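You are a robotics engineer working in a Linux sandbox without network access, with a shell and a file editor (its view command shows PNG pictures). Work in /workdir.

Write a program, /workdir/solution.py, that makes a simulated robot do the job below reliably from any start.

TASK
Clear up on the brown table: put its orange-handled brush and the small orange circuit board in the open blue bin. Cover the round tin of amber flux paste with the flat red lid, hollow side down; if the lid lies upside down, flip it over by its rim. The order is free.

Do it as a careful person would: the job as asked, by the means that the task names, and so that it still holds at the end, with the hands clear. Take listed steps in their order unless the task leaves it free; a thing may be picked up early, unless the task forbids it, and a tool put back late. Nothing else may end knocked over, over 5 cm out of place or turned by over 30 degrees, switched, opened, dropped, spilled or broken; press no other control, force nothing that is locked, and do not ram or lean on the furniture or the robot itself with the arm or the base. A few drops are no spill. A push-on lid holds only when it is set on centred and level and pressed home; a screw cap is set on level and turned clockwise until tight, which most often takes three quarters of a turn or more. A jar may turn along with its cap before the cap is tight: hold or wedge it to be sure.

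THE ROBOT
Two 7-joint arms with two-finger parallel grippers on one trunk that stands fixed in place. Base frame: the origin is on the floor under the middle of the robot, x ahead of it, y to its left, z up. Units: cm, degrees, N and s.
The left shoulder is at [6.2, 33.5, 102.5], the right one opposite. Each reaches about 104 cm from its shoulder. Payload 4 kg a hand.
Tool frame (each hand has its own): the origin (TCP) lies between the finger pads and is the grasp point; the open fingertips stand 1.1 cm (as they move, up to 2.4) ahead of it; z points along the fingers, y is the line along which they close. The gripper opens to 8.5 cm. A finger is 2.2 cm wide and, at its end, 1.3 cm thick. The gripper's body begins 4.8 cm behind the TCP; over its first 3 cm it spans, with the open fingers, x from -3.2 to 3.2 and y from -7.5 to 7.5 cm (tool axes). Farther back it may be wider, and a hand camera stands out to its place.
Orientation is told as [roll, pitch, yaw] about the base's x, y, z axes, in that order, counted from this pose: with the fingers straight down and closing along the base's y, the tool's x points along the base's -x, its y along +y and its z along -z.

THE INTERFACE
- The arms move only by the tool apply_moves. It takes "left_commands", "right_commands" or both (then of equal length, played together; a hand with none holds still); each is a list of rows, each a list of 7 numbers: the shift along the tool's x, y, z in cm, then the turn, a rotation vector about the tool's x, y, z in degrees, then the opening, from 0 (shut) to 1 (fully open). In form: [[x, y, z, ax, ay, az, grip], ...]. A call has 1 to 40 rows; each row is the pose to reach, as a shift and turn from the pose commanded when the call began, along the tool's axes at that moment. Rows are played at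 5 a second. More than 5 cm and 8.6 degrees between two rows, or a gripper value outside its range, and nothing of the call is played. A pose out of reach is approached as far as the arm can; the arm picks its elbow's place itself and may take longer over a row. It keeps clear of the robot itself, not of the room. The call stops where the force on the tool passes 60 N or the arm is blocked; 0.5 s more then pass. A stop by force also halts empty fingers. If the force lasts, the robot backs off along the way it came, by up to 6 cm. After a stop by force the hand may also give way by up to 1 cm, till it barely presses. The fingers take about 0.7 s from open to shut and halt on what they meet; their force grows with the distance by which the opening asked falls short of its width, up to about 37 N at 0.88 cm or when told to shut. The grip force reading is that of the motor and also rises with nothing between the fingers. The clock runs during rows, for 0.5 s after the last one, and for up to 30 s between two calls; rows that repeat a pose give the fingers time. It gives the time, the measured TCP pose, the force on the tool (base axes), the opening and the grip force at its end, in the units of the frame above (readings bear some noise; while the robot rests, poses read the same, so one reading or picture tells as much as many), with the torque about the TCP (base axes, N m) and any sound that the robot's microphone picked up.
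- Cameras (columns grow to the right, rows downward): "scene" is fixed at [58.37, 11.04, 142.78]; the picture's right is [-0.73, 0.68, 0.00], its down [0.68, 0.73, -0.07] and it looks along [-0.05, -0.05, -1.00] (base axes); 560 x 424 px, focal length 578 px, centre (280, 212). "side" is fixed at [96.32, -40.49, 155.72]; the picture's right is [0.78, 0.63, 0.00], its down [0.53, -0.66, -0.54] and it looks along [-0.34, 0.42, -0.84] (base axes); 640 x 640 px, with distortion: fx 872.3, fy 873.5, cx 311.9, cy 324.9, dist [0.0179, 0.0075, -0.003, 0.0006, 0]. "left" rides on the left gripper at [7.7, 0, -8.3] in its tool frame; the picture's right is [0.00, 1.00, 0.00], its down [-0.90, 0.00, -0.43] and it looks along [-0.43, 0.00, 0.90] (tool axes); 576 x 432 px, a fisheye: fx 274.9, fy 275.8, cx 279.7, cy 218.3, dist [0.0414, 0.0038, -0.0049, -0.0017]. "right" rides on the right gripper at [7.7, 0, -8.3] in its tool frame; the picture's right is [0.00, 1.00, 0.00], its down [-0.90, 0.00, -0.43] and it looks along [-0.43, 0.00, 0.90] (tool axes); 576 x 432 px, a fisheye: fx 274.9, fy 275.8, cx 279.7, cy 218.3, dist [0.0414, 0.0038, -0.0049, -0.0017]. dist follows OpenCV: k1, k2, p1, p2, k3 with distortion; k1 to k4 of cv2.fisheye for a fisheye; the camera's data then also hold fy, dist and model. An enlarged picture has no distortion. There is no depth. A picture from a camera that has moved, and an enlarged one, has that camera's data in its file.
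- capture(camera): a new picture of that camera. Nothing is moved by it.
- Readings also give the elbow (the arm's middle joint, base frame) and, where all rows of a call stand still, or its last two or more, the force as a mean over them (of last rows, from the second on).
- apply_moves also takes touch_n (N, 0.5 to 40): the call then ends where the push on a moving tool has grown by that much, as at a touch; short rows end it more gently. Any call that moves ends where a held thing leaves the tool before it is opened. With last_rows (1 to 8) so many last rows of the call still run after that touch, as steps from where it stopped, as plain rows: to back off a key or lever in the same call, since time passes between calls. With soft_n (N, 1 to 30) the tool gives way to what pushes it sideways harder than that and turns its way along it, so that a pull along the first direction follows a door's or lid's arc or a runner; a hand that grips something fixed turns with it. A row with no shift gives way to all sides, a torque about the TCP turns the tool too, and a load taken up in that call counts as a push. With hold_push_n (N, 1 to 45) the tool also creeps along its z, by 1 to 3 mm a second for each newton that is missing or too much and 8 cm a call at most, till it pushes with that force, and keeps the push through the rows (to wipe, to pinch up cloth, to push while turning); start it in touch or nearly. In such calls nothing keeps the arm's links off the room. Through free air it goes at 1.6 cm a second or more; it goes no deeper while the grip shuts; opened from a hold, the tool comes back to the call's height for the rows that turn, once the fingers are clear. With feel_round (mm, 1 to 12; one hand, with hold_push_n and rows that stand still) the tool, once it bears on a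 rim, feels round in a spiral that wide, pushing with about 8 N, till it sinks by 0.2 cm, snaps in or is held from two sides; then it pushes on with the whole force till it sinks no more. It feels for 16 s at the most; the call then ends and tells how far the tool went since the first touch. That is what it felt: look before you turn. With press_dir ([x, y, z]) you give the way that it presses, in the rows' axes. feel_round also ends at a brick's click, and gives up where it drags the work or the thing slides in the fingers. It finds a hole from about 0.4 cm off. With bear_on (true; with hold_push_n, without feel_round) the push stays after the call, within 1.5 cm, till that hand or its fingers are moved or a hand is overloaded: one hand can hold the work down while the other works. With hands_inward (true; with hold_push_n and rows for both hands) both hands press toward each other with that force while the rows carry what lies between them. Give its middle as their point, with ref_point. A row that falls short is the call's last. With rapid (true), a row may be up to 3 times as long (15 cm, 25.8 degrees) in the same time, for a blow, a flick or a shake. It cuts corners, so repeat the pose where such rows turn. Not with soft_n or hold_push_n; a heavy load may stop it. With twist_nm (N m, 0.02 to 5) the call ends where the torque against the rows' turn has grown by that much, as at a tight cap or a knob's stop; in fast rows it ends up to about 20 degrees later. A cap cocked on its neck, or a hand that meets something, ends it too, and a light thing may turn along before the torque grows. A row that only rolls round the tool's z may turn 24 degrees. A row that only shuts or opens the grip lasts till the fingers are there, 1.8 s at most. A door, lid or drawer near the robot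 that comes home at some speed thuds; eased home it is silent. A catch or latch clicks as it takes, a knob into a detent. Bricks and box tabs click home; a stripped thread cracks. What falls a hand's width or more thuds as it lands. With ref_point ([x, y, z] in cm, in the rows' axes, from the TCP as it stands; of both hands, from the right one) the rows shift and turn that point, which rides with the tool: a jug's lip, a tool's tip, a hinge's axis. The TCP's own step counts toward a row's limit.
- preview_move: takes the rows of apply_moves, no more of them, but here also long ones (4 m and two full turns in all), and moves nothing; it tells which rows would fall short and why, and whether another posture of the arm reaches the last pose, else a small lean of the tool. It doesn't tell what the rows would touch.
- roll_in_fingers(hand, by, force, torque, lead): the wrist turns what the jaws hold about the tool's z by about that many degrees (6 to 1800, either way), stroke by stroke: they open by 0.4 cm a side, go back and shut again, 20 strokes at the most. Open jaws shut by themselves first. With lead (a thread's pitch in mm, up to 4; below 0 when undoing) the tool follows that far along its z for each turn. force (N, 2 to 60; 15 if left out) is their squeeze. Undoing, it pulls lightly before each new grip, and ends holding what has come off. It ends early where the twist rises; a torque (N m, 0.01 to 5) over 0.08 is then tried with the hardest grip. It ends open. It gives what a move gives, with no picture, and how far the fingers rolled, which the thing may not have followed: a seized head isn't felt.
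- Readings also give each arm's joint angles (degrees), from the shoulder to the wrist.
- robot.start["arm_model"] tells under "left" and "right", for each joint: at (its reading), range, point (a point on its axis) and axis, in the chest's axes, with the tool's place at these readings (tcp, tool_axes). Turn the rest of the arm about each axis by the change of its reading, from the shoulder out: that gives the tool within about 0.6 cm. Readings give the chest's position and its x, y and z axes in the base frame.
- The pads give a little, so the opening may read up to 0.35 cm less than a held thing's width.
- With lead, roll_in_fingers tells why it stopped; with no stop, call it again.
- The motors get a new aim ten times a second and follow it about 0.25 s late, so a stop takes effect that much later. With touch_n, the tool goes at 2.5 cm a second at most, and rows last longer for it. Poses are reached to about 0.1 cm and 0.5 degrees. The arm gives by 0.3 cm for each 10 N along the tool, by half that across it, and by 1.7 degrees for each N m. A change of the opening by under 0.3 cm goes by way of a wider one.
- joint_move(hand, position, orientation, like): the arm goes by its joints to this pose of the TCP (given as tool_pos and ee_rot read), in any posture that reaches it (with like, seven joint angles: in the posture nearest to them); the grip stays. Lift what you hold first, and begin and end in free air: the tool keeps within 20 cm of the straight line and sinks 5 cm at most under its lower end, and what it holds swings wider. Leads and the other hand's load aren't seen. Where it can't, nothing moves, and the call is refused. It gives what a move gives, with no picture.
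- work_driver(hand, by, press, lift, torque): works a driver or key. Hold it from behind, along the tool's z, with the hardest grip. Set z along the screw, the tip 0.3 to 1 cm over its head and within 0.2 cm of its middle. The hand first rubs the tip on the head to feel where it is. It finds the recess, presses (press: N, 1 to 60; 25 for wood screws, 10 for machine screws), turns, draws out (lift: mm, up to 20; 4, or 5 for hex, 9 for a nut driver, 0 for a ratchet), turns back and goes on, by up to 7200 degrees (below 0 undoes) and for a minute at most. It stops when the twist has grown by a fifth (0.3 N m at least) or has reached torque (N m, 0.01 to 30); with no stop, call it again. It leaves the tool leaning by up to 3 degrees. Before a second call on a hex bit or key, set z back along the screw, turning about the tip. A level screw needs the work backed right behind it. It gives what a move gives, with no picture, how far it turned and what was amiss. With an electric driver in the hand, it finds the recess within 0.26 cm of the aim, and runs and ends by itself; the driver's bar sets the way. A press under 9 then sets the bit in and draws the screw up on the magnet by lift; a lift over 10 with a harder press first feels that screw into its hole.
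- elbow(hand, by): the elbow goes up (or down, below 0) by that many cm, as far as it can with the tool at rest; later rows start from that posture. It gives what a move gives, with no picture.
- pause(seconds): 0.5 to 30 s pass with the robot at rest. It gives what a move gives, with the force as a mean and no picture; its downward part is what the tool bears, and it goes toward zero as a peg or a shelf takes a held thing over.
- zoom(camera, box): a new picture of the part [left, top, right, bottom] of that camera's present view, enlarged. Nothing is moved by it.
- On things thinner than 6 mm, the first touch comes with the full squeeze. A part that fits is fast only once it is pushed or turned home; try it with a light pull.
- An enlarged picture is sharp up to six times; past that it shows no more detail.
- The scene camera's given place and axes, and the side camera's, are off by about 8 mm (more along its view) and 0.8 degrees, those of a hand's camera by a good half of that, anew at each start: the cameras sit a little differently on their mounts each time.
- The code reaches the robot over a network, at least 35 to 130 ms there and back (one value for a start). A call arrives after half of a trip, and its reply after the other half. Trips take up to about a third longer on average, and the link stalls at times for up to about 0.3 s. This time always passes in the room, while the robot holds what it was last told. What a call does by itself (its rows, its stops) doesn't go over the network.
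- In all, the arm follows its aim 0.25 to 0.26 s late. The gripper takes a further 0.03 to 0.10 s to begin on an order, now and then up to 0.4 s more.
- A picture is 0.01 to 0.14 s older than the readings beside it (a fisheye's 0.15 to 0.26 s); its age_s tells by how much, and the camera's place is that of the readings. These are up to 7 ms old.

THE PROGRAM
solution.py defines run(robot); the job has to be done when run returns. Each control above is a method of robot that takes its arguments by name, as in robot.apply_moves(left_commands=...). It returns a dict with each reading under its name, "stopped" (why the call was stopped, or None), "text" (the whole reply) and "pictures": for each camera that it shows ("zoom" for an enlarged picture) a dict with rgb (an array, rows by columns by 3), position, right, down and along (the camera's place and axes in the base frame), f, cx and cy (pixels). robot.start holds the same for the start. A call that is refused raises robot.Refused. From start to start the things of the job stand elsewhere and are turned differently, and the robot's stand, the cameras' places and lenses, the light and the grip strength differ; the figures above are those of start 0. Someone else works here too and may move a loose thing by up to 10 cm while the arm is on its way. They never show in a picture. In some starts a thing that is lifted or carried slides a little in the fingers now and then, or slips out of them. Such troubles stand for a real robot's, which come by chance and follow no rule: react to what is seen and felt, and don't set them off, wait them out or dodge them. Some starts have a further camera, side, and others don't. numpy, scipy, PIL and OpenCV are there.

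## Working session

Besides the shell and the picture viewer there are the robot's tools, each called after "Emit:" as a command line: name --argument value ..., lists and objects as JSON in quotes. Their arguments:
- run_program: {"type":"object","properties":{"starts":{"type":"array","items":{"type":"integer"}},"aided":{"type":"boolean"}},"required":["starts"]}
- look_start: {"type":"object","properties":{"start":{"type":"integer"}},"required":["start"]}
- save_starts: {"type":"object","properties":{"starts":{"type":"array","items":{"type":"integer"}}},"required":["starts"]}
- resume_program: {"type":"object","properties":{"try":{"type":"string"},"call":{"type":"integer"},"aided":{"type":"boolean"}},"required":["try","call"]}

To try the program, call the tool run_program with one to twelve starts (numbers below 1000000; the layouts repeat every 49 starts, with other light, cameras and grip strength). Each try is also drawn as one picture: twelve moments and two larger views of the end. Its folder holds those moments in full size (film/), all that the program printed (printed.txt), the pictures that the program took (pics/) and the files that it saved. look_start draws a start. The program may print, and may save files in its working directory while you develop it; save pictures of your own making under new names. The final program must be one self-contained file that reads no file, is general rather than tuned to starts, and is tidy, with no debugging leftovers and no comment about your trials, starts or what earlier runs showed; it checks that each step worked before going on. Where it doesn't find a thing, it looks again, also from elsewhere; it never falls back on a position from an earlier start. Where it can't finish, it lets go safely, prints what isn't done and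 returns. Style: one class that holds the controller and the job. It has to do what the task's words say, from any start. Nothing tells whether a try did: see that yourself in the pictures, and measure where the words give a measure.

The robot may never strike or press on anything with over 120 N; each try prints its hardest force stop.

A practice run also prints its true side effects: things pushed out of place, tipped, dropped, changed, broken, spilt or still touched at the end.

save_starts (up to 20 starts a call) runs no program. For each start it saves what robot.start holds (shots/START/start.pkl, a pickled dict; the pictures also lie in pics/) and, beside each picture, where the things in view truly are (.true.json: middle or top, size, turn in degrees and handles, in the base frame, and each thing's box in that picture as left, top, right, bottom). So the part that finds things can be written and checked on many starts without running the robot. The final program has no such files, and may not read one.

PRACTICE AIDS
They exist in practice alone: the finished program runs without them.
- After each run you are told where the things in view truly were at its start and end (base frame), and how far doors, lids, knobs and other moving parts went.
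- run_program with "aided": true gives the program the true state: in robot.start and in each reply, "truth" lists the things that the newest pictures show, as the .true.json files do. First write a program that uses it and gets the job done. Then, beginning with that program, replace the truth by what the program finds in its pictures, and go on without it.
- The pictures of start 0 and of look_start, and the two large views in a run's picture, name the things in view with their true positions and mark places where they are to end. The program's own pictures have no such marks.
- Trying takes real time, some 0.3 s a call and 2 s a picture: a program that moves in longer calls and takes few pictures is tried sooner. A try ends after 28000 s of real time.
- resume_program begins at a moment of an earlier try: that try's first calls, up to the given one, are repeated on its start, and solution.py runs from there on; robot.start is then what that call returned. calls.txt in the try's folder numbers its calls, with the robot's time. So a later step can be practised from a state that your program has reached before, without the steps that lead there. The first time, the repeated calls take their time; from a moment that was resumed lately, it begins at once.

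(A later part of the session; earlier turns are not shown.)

View /workdir/runs/051_start419/film.png

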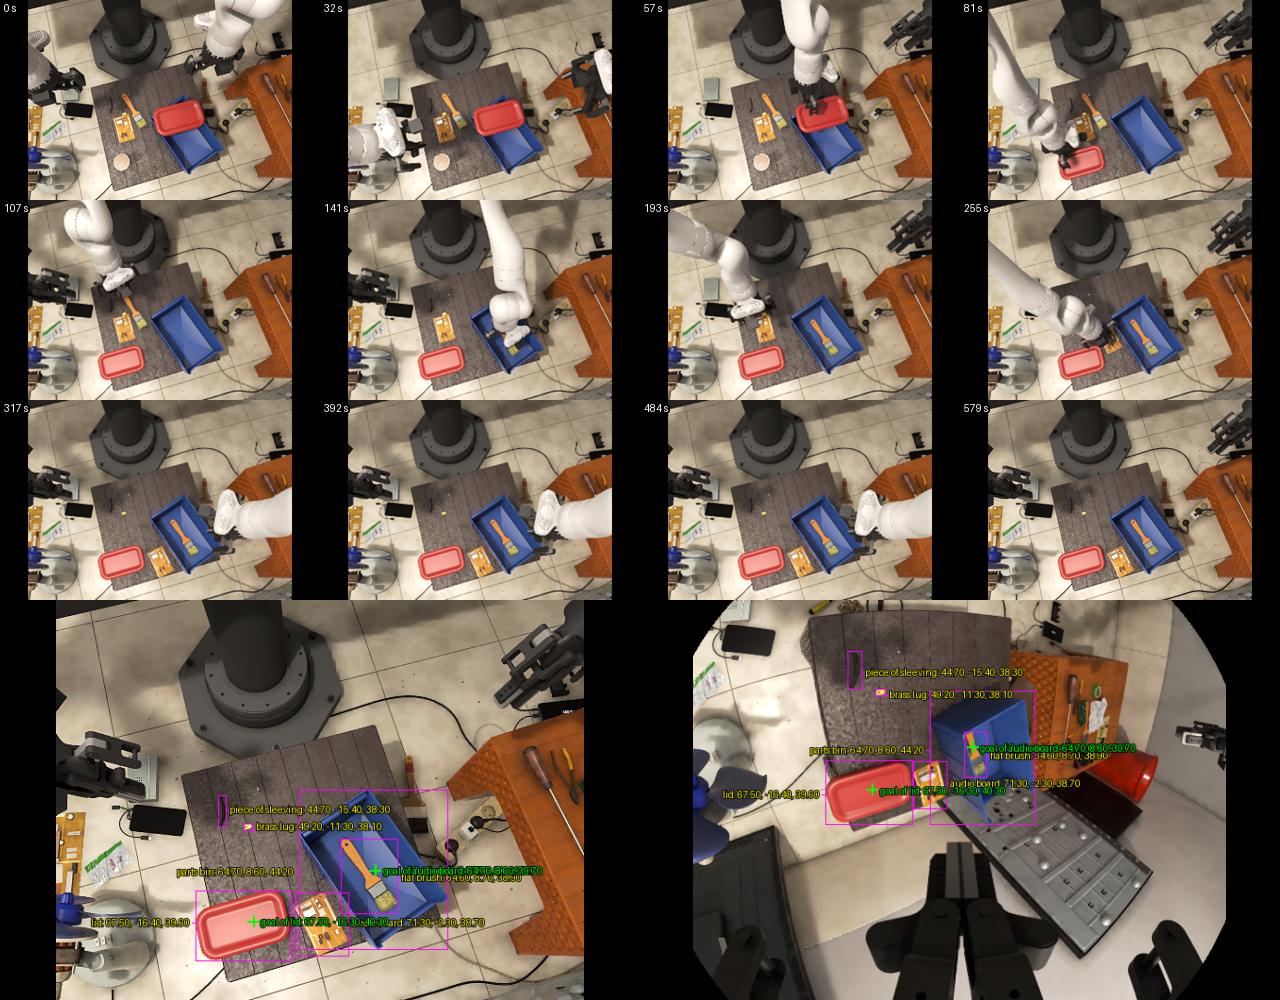

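```bash
cd /workdir && wc -l src/*.py && cat src/n_job.py
```

```text
   43 src/a_head.py
  114 src/a_things.py
  190 src/b_geom.py
   45 src/c_vision.py
  350 src/d_fit.py
   87 src/e_plan.py
  354 src/m_motion.py
  550 src/n_job.py
 1733 total
    # ------------------------------------------------------------ planning

    def place_of(self, name):
        return self.lid if name == "lid" else self.things[name]

    def is_in_bin(self, place):
        return np.all(np.abs(within(self.bin, place[:3, 3])) < (7, 11, 11))

    def flat_things(self):
        return {**{name: self.bin @ place for name, place in self.stowed.items()}, **self.things}

    def obstacles(self, *left_out):
        """Boxes (pose, half size) round what stands on the table or lies in the bin."""
        boxes = [(self.bin @ pose(middle), half) for middle, half in BIN_BOXES]
        boxes += flat_boxes(without(self.flat_things(), *left_out))
        return boxes if self.lid is None or "lid" in left_out else [*boxes, lid_box(self.lid)]

    def doubt(self, count):
        """Random costs that grow with the troubles so far, so that a plan that failed isn't simply made again."""
        return self.chance.random(count) * min(self.troubles, 4)

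    def clutter_cost(self, parts):
        """A cost for each set of balls that comes near the small things on the table."""
        if not len(self.clutter):
            return np.zeros(parts.shape[:-2])
        low = parts[..., 2] - parts[..., 3] < self.table[2] + 1.2
        gaps = np.full(low.shape, 9.0)
        gaps[low] = cKDTree(self.clutter).query(parts[low][:, :3])[0] - parts[low][:, 3]
        return np.clip(1 - gaps.min(-1) / 0.8, 0, 1)

    def overhang(self, name, grasps):
        """For a lid that rests on the bin: how far beyond its support the finger of each grasp would land."""
        if name != "lid" or self.lid[2, 3] < self.table[2] + 5 or self.lid[2, 2] < 0:
            return np.zeros(len(grasps))
        gaps = gap_to_boxes(as_balls(carry(self.lid, LID_UNDERSIDE))[:, None], self.obstacles("lid"))
        support = cv2.convexHull(LID_UNDERSIDE[gaps < max(gaps.min(), 0) + 0.4, :2].astype(np.float32))
        return np.maximum(0, [-cv2.pointPolygonTest(support, grasp["spot"][:2], True) for grasp in grasps])

    def lift_needed(self, name, place):
        return max(3, self.table[2] + BIN_HEIGHT + CLEARANCE - lowest(placed(place, body_balls(name))))

    def hand_costs(self, hand, tools, opening, boxes, lift=BIN_HEIGHT + CLEARANCE):
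        """What it costs to have the hand at each of the poses; endless where it can't reach or doesn't fit."""
        room = np.minimum(reach_room(self.arm[hand], tools), reach_room(self.arm[hand], shifted(tools, lift * Z)))
        costs = 3 * shortfall(room, 3.5, 0.2)
        least = -0.01 - 0.08 * min(self.troubles, 3)        # the models are a little larger than the things
        costs[gap_to_boxes(placed(tools, hand_balls(opening)[::-5]), boxes) < least] = np.inf
        tried = np.isfinite(costs)
        parts = placed(tools[tried], hand_balls(opening))
        height = parts[..., 2] - parts[..., 3] - self.table[2]
        over_room = np.maximum(8 - off_table(self.table, parts[..., :3]) - parts[..., 3], height - 20).min(-1)
        gap = np.minimum(gap_to_boxes(parts, boxes), np.where((height.min(-1) > -0.3) & (over_room > 0), 9, -9))
        costs[tried] += (7 * shortfall(np.maximum(gap, 0), 1.3, 0) ** 2 + 8 * shortfall(gap, 0, least)
                         + 6 * self.clutter_cost(parts))
        return costs

    def bin_places(self, name):
        """Poses on the bin's floor for a thing, and what each costs."""
        spots = combined(np.arange(-4, 4.1), np.arange(-6, 6.1, 1.5), (0,), range(0, 360, 15), (0, -10, 10, -20, 20),
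                         (0, -12, 12))
        places = many_poses(spots[:, :3], "ZYX", spots[:, 3:])
        parts = placed(places, body_balls(name))
        places[:, 2, 3] = BIN_FLOOR - lowest(parts)
        room = ((6.8, 10.3) - np.abs(parts[..., :2] + (0, 0.45)) - parts[..., 3:]).min((1, 2))
        costs = 3 * shortfall(room, 1.8, 0.5) + (spots[:, 4] / 8) ** 2 + np.abs(spots[:, 5]) / 5
        for other, place in self.stowed.items():
            costs += gap_to_boxes(parts, [(place, np.array(HALF_SIZE[other]))]) < 0
        return self.bin @ places[np.isfinite(costs)], costs[np.isfinite(costs)]

    def hindrance(self, places):
        """A cost for each pose of the lid at which it leaves the fingers no room beside the board or the brush."""
        costs = np.zeros(len(places))
        for name in {"board", "brush"} & {*self.things}:
            upright = [grasp for grasp in self.grasps[name] if grasp["open"][2, 2] < -0.97]
            fingers = np.array([placed(self.things[name] @ grasp["open"], finger_balls(grasp["opening"]))
                                for grasp in upright[::2]])
            room = gap_to_boxes(fingers, self.obstacles(name, "lid"))
            beside = np.array([gap_to_boxes(fingers, [lid_box(place)]) for place in places])
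            costs += np.minimum(8 * shortfall(np.minimum(beside, room).max(1), 1.3, 0.1) ** 2, 45) * (room.max() > 0.1)
        return costs

    def tin_places(self):
        """Poses for the lid over the tin, and what each costs."""
        if "tin" not in self.things:
            return np.zeros((0, 4, 4)), np.zeros(0)
        spots = combined(range(0, 360, 6), (0, -0.8, 0.8), (0, -0.5, 0.5))
        places = self.things["tin"] @ [flat_pose(0, 0, -TAB_END, yaw) @ pose((x, y, 0)) for yaw, x, y in spots]
        parts = placed(places, body_balls("lid"))
        feet = carry(places, combined((-8.6, 8.6), (-1.2, 1.2), (0,)))
        costs = (4 * np.hypot(spots[:, 1], spots[:, 2]) + self.hindrance(places) + 4 * self.clutter_cost(parts)
                 + 5 * shortfall(gap_to_boxes(parts, self.obstacles("tin", "lid")), 1.5, 0.15) ** 2
                 + 4 * np.clip(off_table(self.table, feet).max(1) + 1, 0, 1.5))
        return places[np.isfinite(costs)], costs[np.isfinite(costs)]

    def resting_costs(self, name, places):
        """What it costs to have the thing lie on the table in each pose: it should be free to be taken up again."""
        parts = placed(places, body_balls(name))
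        above = places @ pose(2 * Z, FINGERS_DOWN)
        room = np.maximum(*[reach_room(self.arm[hand], above) for hand in HANDS])
        return (8 * shortfall(gap_to_boxes(parts, self.obstacles(name)), 5, 0.6) + np.maximum(0, 6 - room) / 2
                + 10 * self.clutter_cost(parts * [1, 1, 1, 2.5])
                + 4 * shortfall(-off_table(self.table, parts[..., :3]).max(1), 4, 0.8))

    def table_places(self, name):
        """Free poses on the table, and what each costs."""
        reach = np.arange(-15, 16, 2.5)
        spots = combined(reach, reach, (-TAB_END * (name == "lid"),), range(0, 360, 20))
        places = many_poses(self.table + spots[:, :3], "Z", spots[:, 3:])
        costs = self.resting_costs(name, places)
        return places[np.isfinite(costs)], costs[np.isfinite(costs)]

    def destinations(self, name):
        """Where the thing may be put: poses, costs and which of them finish its part of the job.

        The others are spots from which it can be taken anew: on the table, and for the lid across the bin too.
        """
        places, costs = self.tin_places() if name == "lid" else self.bin_places(name)
        spare, spare_costs = self.table_places(name)
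        if name == "lid":
            across = [flat_pose(0, y, BIN_HEIGHT + LID_HALF[2], yaw) for y, yaw in combined((-5, 0, 5), (0, 180))]
            spare, spare_costs = np.concatenate([spare, self.bin @ across]), np.append(spare_costs, [15] * len(across))
        final = np.arange(len(places) + len(spare)) < len(places)
        return np.concatenate([places, spare]), np.concatenate([costs, spare_costs + 40]), final

    def puts(self, hand, name, grasp, in_hand, destinations, came_from, limit=np.inf):
        """The few best ways to put down a thing that is held so: (cost, the thing's pose, whether it is final)."""
        places, costs, done = destinations
        tools = places @ np.linalg.inv(in_hand)
        costs = (costs + angle_between(tools, came_from) / 70 + shortfall(reach_room(self.arm[hand], tools), 0.3, 0.2)
                 + self.doubt(len(costs)))
        opening = grasp["opening"] if name == "lid" else grasp["width"] + RELEASE_GAP
        boxes, found = self.obstacles(name), []
        order = np.argsort(costs)[:np.isfinite(costs).sum()]
        for batch in np.split(order, range(300, len(order), 300)):
            if not len(batch) or costs[batch[0]] > limit or (len(found) > 2 and costs[batch[0]] > found[0][0] - 1):
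                break
            totals = costs[batch] + self.hand_costs(hand, tools[batch], opening, boxes)
            found += [(total, places[i], done[i]) for total, i in zip(totals, batch) if np.isfinite(total)]
            found.sort(key=lambda put: put[0])
        return found[:8]

    def grasp_costs(self, hand, name, place):
        """What it costs this hand to come to each grasp on a thing that lies in this pose."""
        grasps, boxes, lift = self.grasps[name], self.obstacles(name), self.lift_needed(name, place)
        tools = place @ np.array([grasp["open"] for grasp in grasps])
        openings = np.array([grasp["opening"] for grasp in grasps])
        from_misses = np.linalg.norm(backed(tools, -2)[:, None, :3, 3] - np.reshape(self.misses[name], (-1, 3)), axis=2)
        costs = [grasp["cost"] for grasp in grasps] + 4 * np.exp(-(from_misses / 1.3) ** 2).sum(1)
        for opening in set(openings):
            same = openings == opening
            costs[same] += np.maximum(*[self.hand_costs(hand, backed(tools[same], back), opening, boxes, lift)
                                        for back in (0, APPROACH)])
        return costs + max(0, -SIDE[hand] * place[1, 3]) / 8

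    def picks(self, name):
        """The best ways for each hand to take up a thing, for where it has to go: (cost, hand, grasp, put or None)."""
        place, grasps, destinations = self.place_of(name), self.grasps[name], self.destinations(name)
        best, tipping = [], 2 * np.minimum(self.overhang(name, grasps), 3.5)
        for hand in HANDS:
            costs = self.grasp_costs(hand, name, place) + tipping + self.doubt(len(grasps))
            plans = []
            for i in np.argsort(costs)[:np.isfinite(costs).sum()]:
                grasp = grasps[i]
                limit = min(plan[0] for plan in plans) - costs[i] - 1 if len(plans) > 2 else np.inf
                if limit < 0:
                    break
                if grasp["top"]:
                    puts = self.puts(hand, name, grasp, np.linalg.inv(grasp["shut"]), destinations,
                                     place @ grasp["shut"], limit)
                    plans += [(costs[i] + puts[0][0], hand, grasp, puts[0])] if puts else []
                else:
                    plans.append((costs[i] + (3 if hand == "left" else 7), hand, grasp, None))
            best += sorted(plans, key=lambda plan: plan[0])[:4]
        return sorted(best, key=lambda plan: plan[0])

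    def shifts_in_bin(self):
        """Shifts that bring the lid up to the walls of the bin that it lies in, and what it costs to take it there."""
        outline = within(self.bin, carry(self.lid, LID_SHAPE))[:, :2]
        room = np.array([(-6.7, -10.5) - outline.min(0), (0, 0), (6.7, 10.5) - outline.max(0)])
        shifts = combined(*room.T, (0,)) @ self.bin[:3, :3].T
        shifts = shifts[np.linalg.norm(shifts, axis=1) > 0.6]
        costs = [min(self.grasp_costs(hand, "lid", shifted(self.lid, shift)).min() for hand in HANDS)
                 for shift in shifts]
        return shifts, np.minimum(costs, 30 - np.linalg.norm(shifts, axis=1))

    def shifts_on_table(self, name):
        """Shifts that bring a flat thing into the open, and what each costs."""
        shifts = combined(np.arange(-9, 10, 1.5), np.arange(-9, 10, 1.5), (0,))
        shifts = shifts[np.linalg.norm(shifts, axis=1) > 2.5]
        stages = np.array([[shifted(self.things[name], shift * u) for shift in shifts] for u in (0.1, 0.4, 0.7, 1)])
        parts = placed(stages, body_balls(name))
        rubbing = np.maximum(0, 0.5 - gap_to_boxes(parts, self.obstacles(name))).sum(0)
        return shifts, (self.resting_costs(name, stages[-1]) + np.linalg.norm(shifts, axis=1) / 3
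                        + 10 * rubbing + 10 * self.clutter_cost(parts).max(0))

    def drags(self, name):
        """Ways to drag a thing under the shut fingers to where it can be taken: (cost, hand, first and last pose)."""
        place, boxes = self.place_of(name), self.obstacles(name)
        shifts, costs = self.shifts_in_bin() if name == "lid" else self.shifts_on_table(name)
        costs = costs + self.doubt(len(shifts))
        spots = combined((-2, 0, 2), range(0, 360, 30), (5, 18, 30, 40), range(0, 360, 45))
        tips = many_poses(carry(place, np.outer(spots[:, 0], X)), "ZYZ", spots[:, 1:]) @ pose(axes=FINGERS_DOWN)
        tools = shifted(backed(tips, tip_reach(0)), np.outer(1 + 1.7 * np.sin(np.radians(spots[:, 2])), Z))
        plans = []
        for i in np.argsort(costs)[:min(3, np.isfinite(costs).sum())]:
            for hand in HANDS:
                totals = (costs[i] + np.abs(spots[:, 0]) / 2 + spots[:, 2] / 10 + self.doubt(len(tools))
                          + angle_between(tools, self.aim[hand]) / 70
                          + sum(self.hand_costs(hand, shifted(tools, shift), 0, boxes) for shift in (0, shifts[i])))
                best = totals.argmin()
                plans.append((totals[best], hand, tools[best], shifted(tools[best], shifts[i])))
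        return sorted((plan for plan in plans if np.isfinite(plan[0])), key=lambda plan: plan[0])

    def handovers(self):
        """Ways to pass the lid, held on its hollow side, to the other hand: (cost, its pose in the air, grasp)."""
        giver, in_hand = self.load["hand"], self.load["place"]
        taker = OTHER[giver]
        spots = combined((48, 54), (-4, 0, 4), self.table[2] + np.array([21, 25]), (-20, 0, 20),
                         SIDE[giver] * np.array([78, 90, 102]), range(0, 360, 20))
        places = many_poses(spots[:, :3], "ZXZ", spots[:, 3:])
        giving, boxes = places @ np.linalg.inv(in_hand), self.obstacles()
        costs = ((spots[:, 2] - self.table[2]) / 5 + angle_between(giving, self.aim[giver]) / 60
                 + sum(self.hand_costs(giver, backed(giving, back), 2, boxes, lift=0) for back in (0, 8))
                 + 6 * shortfall(reach_room(self.arm[taker], places @ pose(axes=FINGERS_DOWN)), 4, -8)
                 + shortfall(lowest(placed(giving, self.body(giver))) - self.table[2] - BIN_HEIGHT, 2, 1))
        kept = np.argsort(costs)[:min(150, np.isfinite(costs).sum())]
        places, costs = places[kept], costs[kept]
        holding, destinations = placed(np.linalg.inv(in_hand), hand_balls(2)), self.destinations("lid")
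        plans = []
< truncated lines 240-283 >
...f.load = {"name": name, "hand": hand, "grasp": grasp, "place": np.linalg.inv(self.tool(hand)) @ place,
                     "origin": origin, "troubles": self.troubles}

    def check_load(self):
        if not self.grips(self.load["hand"], self.load["grasp"]):
            self.lose_load()

    def lift_out(self, hand):
        """Lift the load clear of everything, first shifting it a little if the bin overhangs it."""
        start, boxes = self.aim[hand], self.obstacles(self.load["name"])

        def way(shift):
            first = shifted(start, self.bin[:3, :3] @ shift)
            return [first, self.raised(hand, first)]

        def rubbing(shift):
            first, last = way(shift)
            parts = placed(np.array(between(start, first, 0.5, 90) + between(first, last, 1, 90)), self.body(hand))
            return np.maximum(0, 0.5 - gap_to_boxes(parts, boxes)).sum() + 0.3 * np.linalg.norm(shift[:2])

        first, last = way(min(combined((0, -1, 1), (0, -1, 1, -2.2, 2.2), (1.5,)), key=rubbing))
        self.must_move(hand, first, step=0.4)
        self.must_move(hand, last, step=1.2)

    def fetch(self, name, plans):
        """Take up a thing by one of the plans, after a last look at it from close by."""
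        place = self.place_of(name)
        for _, hand, grasp, put in plans:
            landing = place @ grasp["open"]
            self.set_opening(hand, grasp["opening"])
            hover = self.raised(hand, backed(landing, APPROACH + 4))
            taking = [landing, shifted(landing, self.lift_needed(name, place) * Z)]
            putting = [] if put is None else [shifted(put[1] @ grasp["shut"], rise * Z) for rise in (15, 0)]
            self.park(OTHER[hand], [hover, *putting])
            if self.travel(hand, hover, taking + putting) or (putting and self.travel(hand, hover, taking)):
                break
        else:
            self.misses[name] += [backed(place @ plan[2]["open"], -2)[:3, 3] for plan in plans[:1]]
            raise RuntimeError(f"no hand gets to the {name}")
        views = self.glance(hand, place[:3, 3])
        seen = self.confirm_lid(views) if name == "lid" else self.things.get(name)
        if seen is None:
            raise RuntimeError(f"the {name} is not where it was")
        if name == "board" and angle_between(seen, place) > 90:
            seen = seen @ flat_pose(0, 0, 0, 180)
        landing = seen @ grasp["open"]
        if distance_between(seen, place) > 1.5 or angle_between(seen, place) > 12 or gap_to_boxes(
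                placed(landing, hand_balls(grasp["opening"])), self.obstacles(name)) < -0.3:
            raise RuntimeError(f"the {name} or something beside it has been moved")
        self.misses[name].append(backed(landing, -2)[:3, 3])        # it counts as a miss till the pinch has worked
        self.must_move(hand, shifted(backed(landing, APPROACH), 3 * Z), backed(landing, APPROACH), touch_n=5)
        if name != "lid" and self.has_moved(name, hand, seen):
            raise RuntimeError(f"the {name} has been moved")
        seen = self.pinch(hand, seen, grasp, firm=self.overhang(name, [grasp])[0] < 0.5)
        self.misses[name] = []
        self.take_load(name, hand, grasp, seen, origin=seen)
        if name == "lid":
            self.lid = self.covered_tin = None
        else:
            del self.things[name]
            if name not in self.released:
                self.table = self.table + np.clip(seen[2, 3] + grasp["press"] - self.table[2], -0.25, 0.25) * Z
        self.lift_out(hand)
        self.check_load()

    def drag(self, name):
        """Drag a thing that the fingers cannot take where it lies to a better place."""
        for _, hand, first, last in self.drags(name):
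            self.set_opening(hand, 0)
            self.park(OTHER[hand], [self.raised(hand, first)])
            if self.travel(hand, self.raised(hand, first), [first, last]):
                break
        else:
            raise RuntimeError(f"no hand gets to the {name}")
        self.must_move(hand, shifted(first, 2.5 * Z), touch_n=5)
        if not self.feel_toward(hand, shifted(first, -2.2 * Z)):
            raise RuntimeError(f"the {name} is not felt")
        touching = self.aim[hand]
        way = between(touching, shifted(touching, last[:3, 3] - first[:3, 3]), 0.5, 90)
        self.play(hand, [touching] * 4 + way, hold_push_n=8)
        self.move(hand, self.raised(hand, self.aim[hand]))
        self.aim[hand], self.misses[name], self.troubles = self.tool(hand), [], self.troubles + 1

    def hand_over(self):
        """Turn the lid over: stand it on edge between the hands and take its rim from the top side."""
        giver = self.load["hand"]
        taker = OTHER[giver]
        self.park(taker)
        for _, place, grasp, put in self.handovers():
            landing, final = place @ grasp["open"], put[1] @ grasp["shut"]
            giving = place @ np.linalg.inv(self.load["place"])
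            self.set_opening(taker, grasp["opening"])
            if self.travel(giver, giving, [backed(giving, 8)]) and any(
                    self.travel(taker, backed(landing, LOOKING_DISTANCE), [landing, *onward])
                    for onward in ([shifted(final, 19 * Z), final], [])):
                break
        else:
            raise RuntimeError("the hands find no place to meet")
        self.check_load()
        self.measure_load()
        place = self.tool(giver) @ self.load["place"]
        holding = placed(self.tool(giver), hand_balls(self.width(giver)))
        try:
            if gap_to_balls(placed(place @ grasp["open"], hand_balls(grasp["opening"])), holding) < 0:
                raise RuntimeError("the lid has slid in the fingers")
            self.must_move(taker, backed(place @ grasp["open"], APPROACH))
            place = self.pinch(taker, place, grasp)
        except RuntimeError:
            self.set_opening(taker, grasp["opening"])
            self.move(taker, backed(self.aim[taker], LOOKING_DISTANCE))
            raise
        self.set_opening(giver, 2.2)
        self.take_load("lid", taker, grasp, place)
        self.must_move(giver, backed(self.aim[giver], 3), step=0.7)
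        self.must_move(giver, backed(self.aim[giver], 8))
        self.park(giver)

    def deliver(self):
        """Put down what is held: where it belongs if that can be done from this grasp, else on a free spot."""
        name, hand, grasp = self.load["name"], self.load["hand"], self.load["grasp"]
        if name == "lid":
            self.park(OTHER[hand])
            self.measure_load()
            if self.load["origin"] is not None:
                self.glance(hand, self.load["origin"][:3, 3])
            self.search_tin(OTHER[hand])
            if not grasp["top"]:
                return self.hand_over()
        for attempt in range(4):
            bin_place, tin = self.bin, self.things.get("tin")
            puts = self.puts(hand, name, grasp, self.load["place"], self.destinations(name), self.aim[hand])
            for _, place, final in puts:
                tool = place @ np.linalg.inv(self.load["place"])
                self.park(OTHER[hand], [self.raised(hand, tool)])
                if self.travel(hand, self.raised(hand, tool), [tool]):
                    break
            else:
                raise RuntimeError(f"there is no place to put the {name}")
            self.check_load()
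            sure = name != "lid" or self.measure_load() or attempt > 0
            self.glance(hand, place[:3, 3])
            if name == "lid" and tin is not None and "tin" not in self.things:
                if same_place(tin, self.vanished_tin):      # gone twice from the same place: the lid's shadow hides it
                    self.things["tin"] = tin
                self.vanished_tin = tin
            lowered, others = place @ np.linalg.inv(self.load["place"]), without(self.things, "tin")
            steady = same_place(bin_place, self.bin) and (name != "lid" or same_place(tin, self.things.get("tin")))
            free = gap_to_boxes(placed(lowered, self.body(hand)), flat_boxes(others)) > -0.1
            if sure and steady and free and angle_between(lowered, tool) < 6:
                self.lower(place, 1.0 if name == "lid" else 3.0)
                if name == "lid":
                    self.lid = self.known_lid = place
                    self.covered_tin = self.things["tin"] if final else None
                elif final:
                    self.released[name] = np.linalg.inv(self.bin) @ place
                return self.let_go()
        raise RuntimeError("things keep changing their places")

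    def lower(self, place, leeway):
        """Bring the load down to its place, till it touches. It may come to rest higher by the leeway."""
        hand = self.load["hand"]
        tool = place @ np.linalg.inv(self.load["place"])
        self.must_move(hand, self.raised(hand, tool))
        if self.move(hand, shifted(tool, 2.2 * Z), step=0.5, touch_n=4):
            self.feel_toward(hand, shifted(tool, -0.5 * Z))
        self.check_load()
        if self.tool(hand)[2, 3] > tool[2, 3] + leeway:
            raise RuntimeError(f"the {self.load['name']} met something on its way down")

    def let_go(self):
        """Open the fingers so that they don't drag the load along, and rise."""
        name, hand, grasp = self.load["name"], self.load["hand"], self.load["grasp"]
        start, self.load = self.aim[hand], None
        if name == "lid":
            end, opening = start @ np.linalg.inv(grasp["shut"]) @ grasp["open"], grasp["opening"]
        else:
            end, opening = start, self.width(hand) + RELEASE_GAP
        way = between(start, shifted(end, 0.1 * Z), max(distance_between(start, end), 0.1) / 3.5, 90)
        self.play(hand, [start, *way], np.linspace(self.width(hand), opening, len(way) + 1))
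        self.must_move(hand, shifted(self.aim[hand], 2.5 * Z), step=0.5)
        self.must_move(hand, self.raised(hand, self.aim[hand]))

    def give_up_load(self):
        """Lay down a load that cannot be delivered: on a free spot, aslant if need be, else where it came from."""
        name, hand, in_hand, grasp = (self.load[key] for key in ("name", "hand", "place", "grasp"))
        self.load["grasp"] = grasp = dict(grasp, open=backed(grasp["shut"], 3), opening=self.width(hand) + 1.5)
        self.park(OTHER[hand])
        spots, costs = self.table_places(name)
        side_up = turn(X, 0 if grasp["top"] else 180)
        hinge = unit(np.cross(side_up @ np.linalg.inv(in_hand)[:3, 3], Z))
        tilts = (0, 20, 40)
        places = np.concatenate([spots @ pose(axes=turn(hinge, tilt) @ side_up) for tilt in tilts])
        places[:, 2, 3] += self.table[2] - lowest(placed(places, body_balls(name)))
        costs = np.concatenate([costs + tilt / 2 for tilt in tilts])
        puts = self.puts(hand, name, grasp, in_hand, (places, costs, costs < 0), self.aim[hand])
        for place in [put[1] for put in puts] + [self.load["origin"]] * (self.load["origin"] is not None):
            tool = place @ np.linalg.inv(in_hand)
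            if self.travel(hand, self.raised(hand, tool), [tool]):
                self.lower(place, 4.0)
                return self.let_go()
        raise RuntimeError(f"there is no place to lay the {name} down")

    # ------------------------------------------------------------ the job

    def tin_is_covered(self):
        if self.lid is None or self.covered_tin is None or "tin" in self.things:
            return False
        x, y, z = within(self.lid, self.covered_tin[:3, 3])
        return self.lid[2, 2] > np.cos(np.radians(7)) and abs(z - TAB_END) < 0.5 and np.hypot(x, y) < 1.5

    def undone(self):
        tasks = [f"the {name} is not seen in the bin" for name in ("board", "brush") if name not in self.stowed]
        return tasks + ([] if self.tin_is_covered() else ["the tin is not covered"])

    def is_done_with_lid(self):
        return self.lid is None or self.tin_is_covered()

    def free_for_the_bin(self):
        """The things that can go into the bin as the lid lies, leaving out those that the fingers keep missing."""
        names = [name for name in without(self.things, "tin") if len(self.misses[name]) < MOST_MISSES]
        if self.lid is None:
            return names
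        lid = placed(self.lid, body_balls("lid"))
        if np.all(np.abs(within(self.bin, lid[:, :3]))[:, :2] < (7.5, 11.7), axis=1).any():
            return []
        return [name for name in names if name in self.released
                or gap_to_boxes(lid, [(self.things[name], np.add(HALF_SIZE[name], 2 * Z))]) > 0.1]

    def begin_next(self):
        """Take up a thing for the bin if one is to be had, else the lid; what cannot be taken is dragged free."""
        choices = [(plans[0][0] - 3.5 * (name == "board"), name, plans)
                   for name in self.free_for_the_bin() for plans in [self.picks(name)] if plans]
        if choices:
            return self.fetch(*min(choices, key=lambda choice: choice[0])[1:])
        if self.is_done_with_lid():
            return self.drag(self.chance.choice(list(without(self.things, "tin"))))
        plans = self.picks("lid")
        if self.is_in_bin(self.lid) and not (plans and len(self.misses["lid"]) < MOST_MISSES):
            return self.drag("lid")
        return self.fetch("lid", plans)

    def recover(self):
        """After trouble: note a lost load, and bring both hands up."""
        if self.load and not self.grips(self.load["hand"], self.load["grasp"]):
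            self.forget_load()
        for hand in HANDS:
            self.aim[hand] = self.tool(hand)
            up = self.raised(hand, self.aim[hand])
            if distance_between(up, self.aim[hand]) > 1:
                self.move(hand, backed(self.aim[hand], 1.5), backed(up, 1.5), step=1.2)

    def work(self):
        """Look and act until nothing is left to do. The last few steps only serve to lay a load down and withdraw."""
        troubled = False
        for steps_left in range(MOST_STEPS, -3, -1):
            try:
                if troubled:
                    troubled = False
                    self.recover()
                if self.load and (steps_left <= 0 or self.troubles > self.load["troubles"] + 2):
                    self.give_up_load()
                elif self.load:
                    self.deliver()
                else:
                    self.survey()
                    if (self.is_done_with_lid() and not without(self.things, "tin")) or steps_left <= 0:
                        for hand in HANDS:
                            self.park(hand)
                        break
                    self.begin_next()
            except (RuntimeError, ValueError, cv2.error, self.robot.Refused) as trouble:
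                print("Trying again:", trouble)
                self.troubles, troubled = self.troubles + 1, True
        print("Not done: " + "; ".join(self.undone()) if self.undone() else "The job is done.")


def run(robot):
    TableJob(robot).work()
```

```bash
cd /workdir && awk 'NR>=118 && NR<=200' runs/051_start419/calls.txt | cut -c1-170; cat mkres.py; cat mk3.sh; cat lg.sh; ls dev
```

```text
118 206.9 s apply_moves
119 208.4 s apply_moves
120 209.6 s apply_moves
121 211.1 s apply_moves
122 214.0 s apply_moves
123 214.7 s preview_move
124 217.3 s apply_moves
125 217.3 s preview_move
126 221.9 s apply_moves
127 222.7 s apply_moves
128 223.8 s pause
129 223.8 s zoom
130 224.0 s zoom
131 224.2 s preview_move
132 227.0 s apply_moves
133 228.1 s pause
134 228.1 s zoom
135 235.9 s apply_moves
136 236.0 s preview_move
137 238.9 s apply_moves
138 239.0 s preview_move
139 242.0 s apply_moves
140 247.1 s apply_moves
141 255.4 s apply_moves
142 259.4 s apply_moves
143 261.1 s apply_moves
144 261.2 s preview_move
145 264.3 s apply_moves
146 265.4 s pause
147 265.5 s zoom
148 265.6 s zoom
149 265.8 s preview_move
150 268.6 s apply_moves
151 269.7 s pause
152 269.7 s zoom
153 273.3 s apply_moves
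154 273.4 s preview_move
155 276.2 s apply_moves
156 276.2 s preview_move
157 279.4 s apply_moves
158 284.5 s apply_moves
159 292.6 s apply_moves
160 295.2 s apply_moves
161 296.9 s apply_moves
162 297.0 s preview_move
163 300.3 s apply_moves
164 301.4 s pause
165 301.5 s zoom
166 301.6 s zoom
167 301.8 s preview_move
168 304.6 s apply_moves
169 305.7 s pause
170 305.8 s zoom
171 308.2 s preview_move
172 311.0 s apply_moves
173 312.1 s pause
174 312.1 s zoom
175 312.3 s zoom
176 312.5 s preview_move
177 315.4 s apply_moves
178 316.5 s pause
179 316.6 s zoom
180 319.2 s preview_move
181 322.0 s apply_moves
182 323.0 s pause
183 323.1 s zoom
184 323.2 s zoom
185 323.4 s preview_move
186 326.4 s apply_moves
187 327.4 s pause
188 327.5 s zoom
189 330.0 s preview_move
190 332.8 s apply_moves
191 333.9 s pause
192 333.9 s zoom
193 334.1 s zoom
194 334.3 s preview_move
195 337.3 s apply_moves
196 338.3 s pause
197 338.4 s zoom
198 341.1 s preview_move
199 343.9 s apply_moves
200 345.0 s pause
# mkres.py run k : dev build that starts from the state saved with picture set k
import sys,pickle,base64,numpy as np
run,k=sys.argv[1],int(sys.argv[2]); s=int(run.split('start')[1])
d=pickle.load(open(f'runs/{run}/v{k:02d}.pkl','rb')); st=pickle.load(open(f'shots/{s%49}/start.pkl','rb'))
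lens={h:{a:(b if a!='rgb' else np.zeros(b.shape[:2]+(0,),np.uint8)) for a,b in st['pictures'][h].items()} for h in ('left','right')}
blob=base64.b64encode(pickle.dumps((d['state'],st['arm_model'],lens,{k:v for k,v in st.items() if k.startswith('chest')}))).decode()
open('solution.py','w').write(open('final.py').read()+open('dev/hook.py').read()+f'''
def run(robot):
    import base64
    state,arm,lens,chest=_pk.loads(base64.b64decode("{blob}"))
    spy=_Spy(robot); spy.start={{**chest,**robot.start,"arm_model":arm,"pictures":lens}}
    j=Dev(spy)
    for a,b in state.items(): setattr(j,a,b)
    j.calibrated=True
    if j.load: j.opening[j.load["hand"]]=j.load["grasp"]["squeeze"]
    if {len(sys.argv)>3}: j.troubles=j.load["troubles"]+3; globals()["MOST_STEPS"]=0
    j.work()
''')
print(d['n'])
cd /workdir; cat src/a_head.py src/b_geom.py src/a_things.py src/c_vision.py src/d_fit.py src/e_plan.py src/m_motion.py src/n_job.py > final.py
if [ "$1" = dev ]; then cat final.py dev/hook.py > solution.py; fi
if [ "$1" = final ]; then cp final.py solution.py; fi
# lg.sh run [pattern] : compact log
grep -E "${2:-.}" runs/$1/log.txt | sed -e 's/ stowed.*clutter/ cl/' -e 's/ t[0-9]* / /' -e 's/ 3[78]\.[0-9] y/ y/g' -e 's/ t0\]/]/g' | cut -c1-${3:-190}
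e1.py
e10.py
e2.py
e3.py
e4.py
e5.py
e6.py
e7.py
e8.py
e9.py
exp_board.py
hook.py
inbin.py
lib0.py
mischief.py
vg.py
x1.py
x2.py
```

```bash
cd /workdir && cat src/e_plan.py; sed -n 238,286p src/n_job.py
```

```text
# ---------------------------------------------------------------- grasps and clearances

def lid_box(place):
    return place @ pose(-0.5 * Z), LID_HALF + [0.2, 0, 0.5]


def lowest(parts):
    return (parts[..., 2] - parts[..., 3]).min(-1)


def gap_to_boxes(parts, boxes):
    """For each set of balls, how far it stays from the nearest of the boxes (pose, half size)."""
    middles, gaps = parts[..., :3].reshape(-1, 3).T.copy(), np.full(parts[..., 0].size, 99.0)
    for place, half in boxes:
        outside = np.abs(place[:3, :3].T @ (middles - place[:3, 3:])) - np.reshape(half, (3, 1))
        gaps = np.minimum(gaps, np.sqrt((np.maximum(outside, 0) ** 2).sum(0)) + np.minimum(outside.max(0), 0))
    return (gaps.reshape(parts.shape[:-1]) - parts[..., 3]).min(-1)


def gap_to_balls(parts, others):
    distance = np.linalg.norm(parts[..., :, None, :3] - others[:, :3], axis=-1)
    return (distance - parts[..., :, None, 3] - others[:, 3]).min((-1, -2), initial=99)


def shortfall(value, wanted, least):
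    """A cost: 0 where the value is as large as wanted, 1 at the least that will do, endless below."""
    return np.where(value < least, np.inf, np.maximum(0, wanted - value) / (wanted - least))


def rim_grasp(edge, normal, top, pitch, lean, flip):
    """A pinch on the lid's rim at the edge point: on the ring from its top side, else on the skirt in its hollow.

    The tool stands at pitch to the lid's plane and leans along the rim. The inner fingertip lands on the panel
    ("open") and slides out to the rim while the fingers close ("shut").
    """
    face, sin, cos = 1 if top else -1, np.sin(np.radians(pitch)), np.cos(np.radians(pitch))
    along = turn(normal, lean) @ (-face * sin * Z - cos * normal)
    axes = axes_from(along, normal * flip)
    at_tab, at_corner = abs(normal[0]) > 0.9, 0 < abs(normal[0]) < 0.9
    ring = RING_WIDTH + (LID_HALF[2] - TOP_PANEL) * cos / sin - 0.35 * at_corner
    thickness = (ring if top else 0.28) + 0.2 * at_tab
    width, opening = (thickness / sin, 2.9 - 0.4 * at_corner) if top else (thickness, 2.0)
    level = (TOP_PANEL if top else HOLLOW_PANEL) + face * (1.1 * abs(np.sin(np.radians(lean))) + 1.15 * max(0, -cos))

    def tool(inset, gap):
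        return pose(edge - inset * normal + level * Z + axes[:, 1] * flip * gap / 2 - along * tip_reach(gap), axes)

    if top:
        cost = (max(abs(pitch - 76) / 9, (71 - pitch) / 3) + abs(lean) / 3
                + (1.5 if at_tab else 9 if at_corner else 0.2 * abs(edge[0])))
    else:
        cost = abs(pitch - 90) / 6 + abs(lean) / 14 * (1 - 0.5 * at_tab) + 2 * abs(normal[0] * normal[1])
    return {"open": tool(thickness + (0.6 if top else 0.85), opening), "shut": tool(thickness, width),
            "opening": opening, "width": width, "squeeze": 0, "beyond": 0.5, "press": -0.08, "top": top, "cost": cost,
            "widest": width + (0.3 if top else 0.75), "spot": edge - 2 * normal}


def flat_grasp(x, width, opening, squeeze, lean, flip, cost):
    """A grasp across a flat thing, x along it, with the fingertips just off the table and leaning along it."""
    axes = turn(Y, lean) @ turn(Z, 90 - 90 * flip) @ FINGERS_DOWN
    tips = x * X + 1.1 * abs(np.sin(np.radians(lean))) * Z
    return {"open": pose(tips - axes[:, 2] * tip_reach(opening), axes),
            "shut": pose(tips - axes[:, 2] * tip_reach(width), axes),
            "opening": opening, "width": width, "squeeze": squeeze, "beyond": 1.1, "press": 0.18, "top": True,
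            "widest": width + 0.75, "cost": cost + abs(lean) / 14}


def all_grasps():
    """The board's thin edge is held by the corners of leaning fingertips, lightly: else they ride up over it."""
    sides = [(np.array([x, side * 4.9, 0]), side * Y) for side in (1, -1) for x in (-4.2, -2.1, 0, 2.1, 4.2)]
    ends = [(side * 8.7 * X, side * X) for side in (1, -1)]
    corners = [(np.array([7.1 * a, 3.5 * b, 0]), unit([a, b, 0])) for a, b in combined((1, -1), (1, -1))]
    leans, flips = (-12, 12, -19, 19, -27, 27, -35, 35), (1, -1)
    return {
        "lid": [rim_grasp(*rim, True, pitch, 0, flip) for rim in sides + ends for pitch in (86, 76, 69, 62)
                for flip in flips]
        + [rim_grasp(*rim, True, pitch, lean, flip) for rim in corners for pitch in (86, 79) for lean in (0, -6, 6)
           for flip in flips]
        + [rim_grasp(*rim, False, pitch, lean, flip) for rim in sides + ends + corners for pitch in (90, 80, 97, 104)
           for lean in (0, -7, 7, -13, 13, -20, 20, -26, 26) for flip in flips],
        "board": [flat_grasp(x, 6.3, opening, 5.85, lean, flip, 0.5 * abs(x) + 2 * (8 - opening))
                  for x in (0, -1.5, 1.5, -3, 3) for opening in (8, 7.2) for lean in leans for flip in flips],
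        "brush": [flat_grasp(x, width, width + 1.5, 0, lean, flip, 0.5 * max(0, -1 - x))
                  for x, width in ((3.6, 3.3), (-1, 1.6), (-2.5, 1.7), (-4.5, 1.8), (-6, 1.9))
                  for lean in (0, *leans) for flip in flips]}


                          + self.doubt(len(kept)))
                best = totals.argmin()
                puts = np.isfinite(totals[best]) and self.puts(
                    taker, "lid", grasp, np.linalg.inv(grasp["shut"]), destinations, taking[best])
                plans += [(totals[best] + puts[0][0], places[best], grasp, puts[0])] if puts else []
        return sorted(plans, key=lambda plan: plan[0])[:6]

    # ------------------------------------------------------------ taking and putting

    def pinch(self, hand, place, grasp, firm=True):
        """Feel forward till the fingertips land, and shut them on the thing. Gives its pose as it was felt.

        A thing that isn't firm there would tip before it is felt, so the fingers go hardly past where it is seen.
        """
        landing = place @ grasp["open"]
        self.must_move(hand, backed(landing, 1.1), touch_n=5)
        touched = self.feel_toward(hand, backed(landing, -grasp["beyond"] if firm else -0.12))
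        depth = within(landing, self.tool(hand)[:3, 3])[2]
        if depth < -0.6:
            raise RuntimeError("the fingers met something too early")
        place = shifted(place, landing[:3, 2] * (depth + grasp["press"] * touched))
        first, last = place @ grasp["open"], place @ grasp["shut"]
        way = between(first, last, max(distance_between(first, last), 0.01) / 3.5, 90)
        self.play(hand, [first, *way], np.linspace(grasp["opening"], grasp["width"] + 0.1, len(way) + 1))
        self.set_opening(hand, grasp["squeeze"])
        width = self.width(hand)
        if not self.grips(hand, grasp) or not grasp["width"] - 0.75 < width < grasp["widest"]:
            self.play(hand, [last, first], [min(width + 0.5, FULL_OPENING)] * 2)
            raise RuntimeError(f"the fingers shut on {width:.2f} cm, not on {grasp['width']:.2f} cm")
        return place

    def grips(self, hand, grasp):
        return self.width(hand) - grasp["squeeze"] > min(0.25, 0.4 * (grasp["width"] - grasp["squeeze"]))

    def take_load(self, name, hand, grasp, place, origin=None):
        self.load = {"name": name, "hand": hand, "grasp": grasp, "place": np.linalg.inv(self.tool(hand)) @ place,
                     "origin": origin, "troubles": self.troubles}

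    def check_load(self):
        if not self.grips(self.load["hand"], self.load["grasp"]):
            self.lose_load()

    def lift_out(self, hand):
        """Lift the load clear of everything, first shifting it a little if the bin overhangs it."""
        start, boxes = self.aim[hand], self.obstacles(self.load["name"])

        def way(shift):
            first = shifted(start, self.bin[:3, :3] @ shift)
            return [first, self.raised(hand, first)]
```

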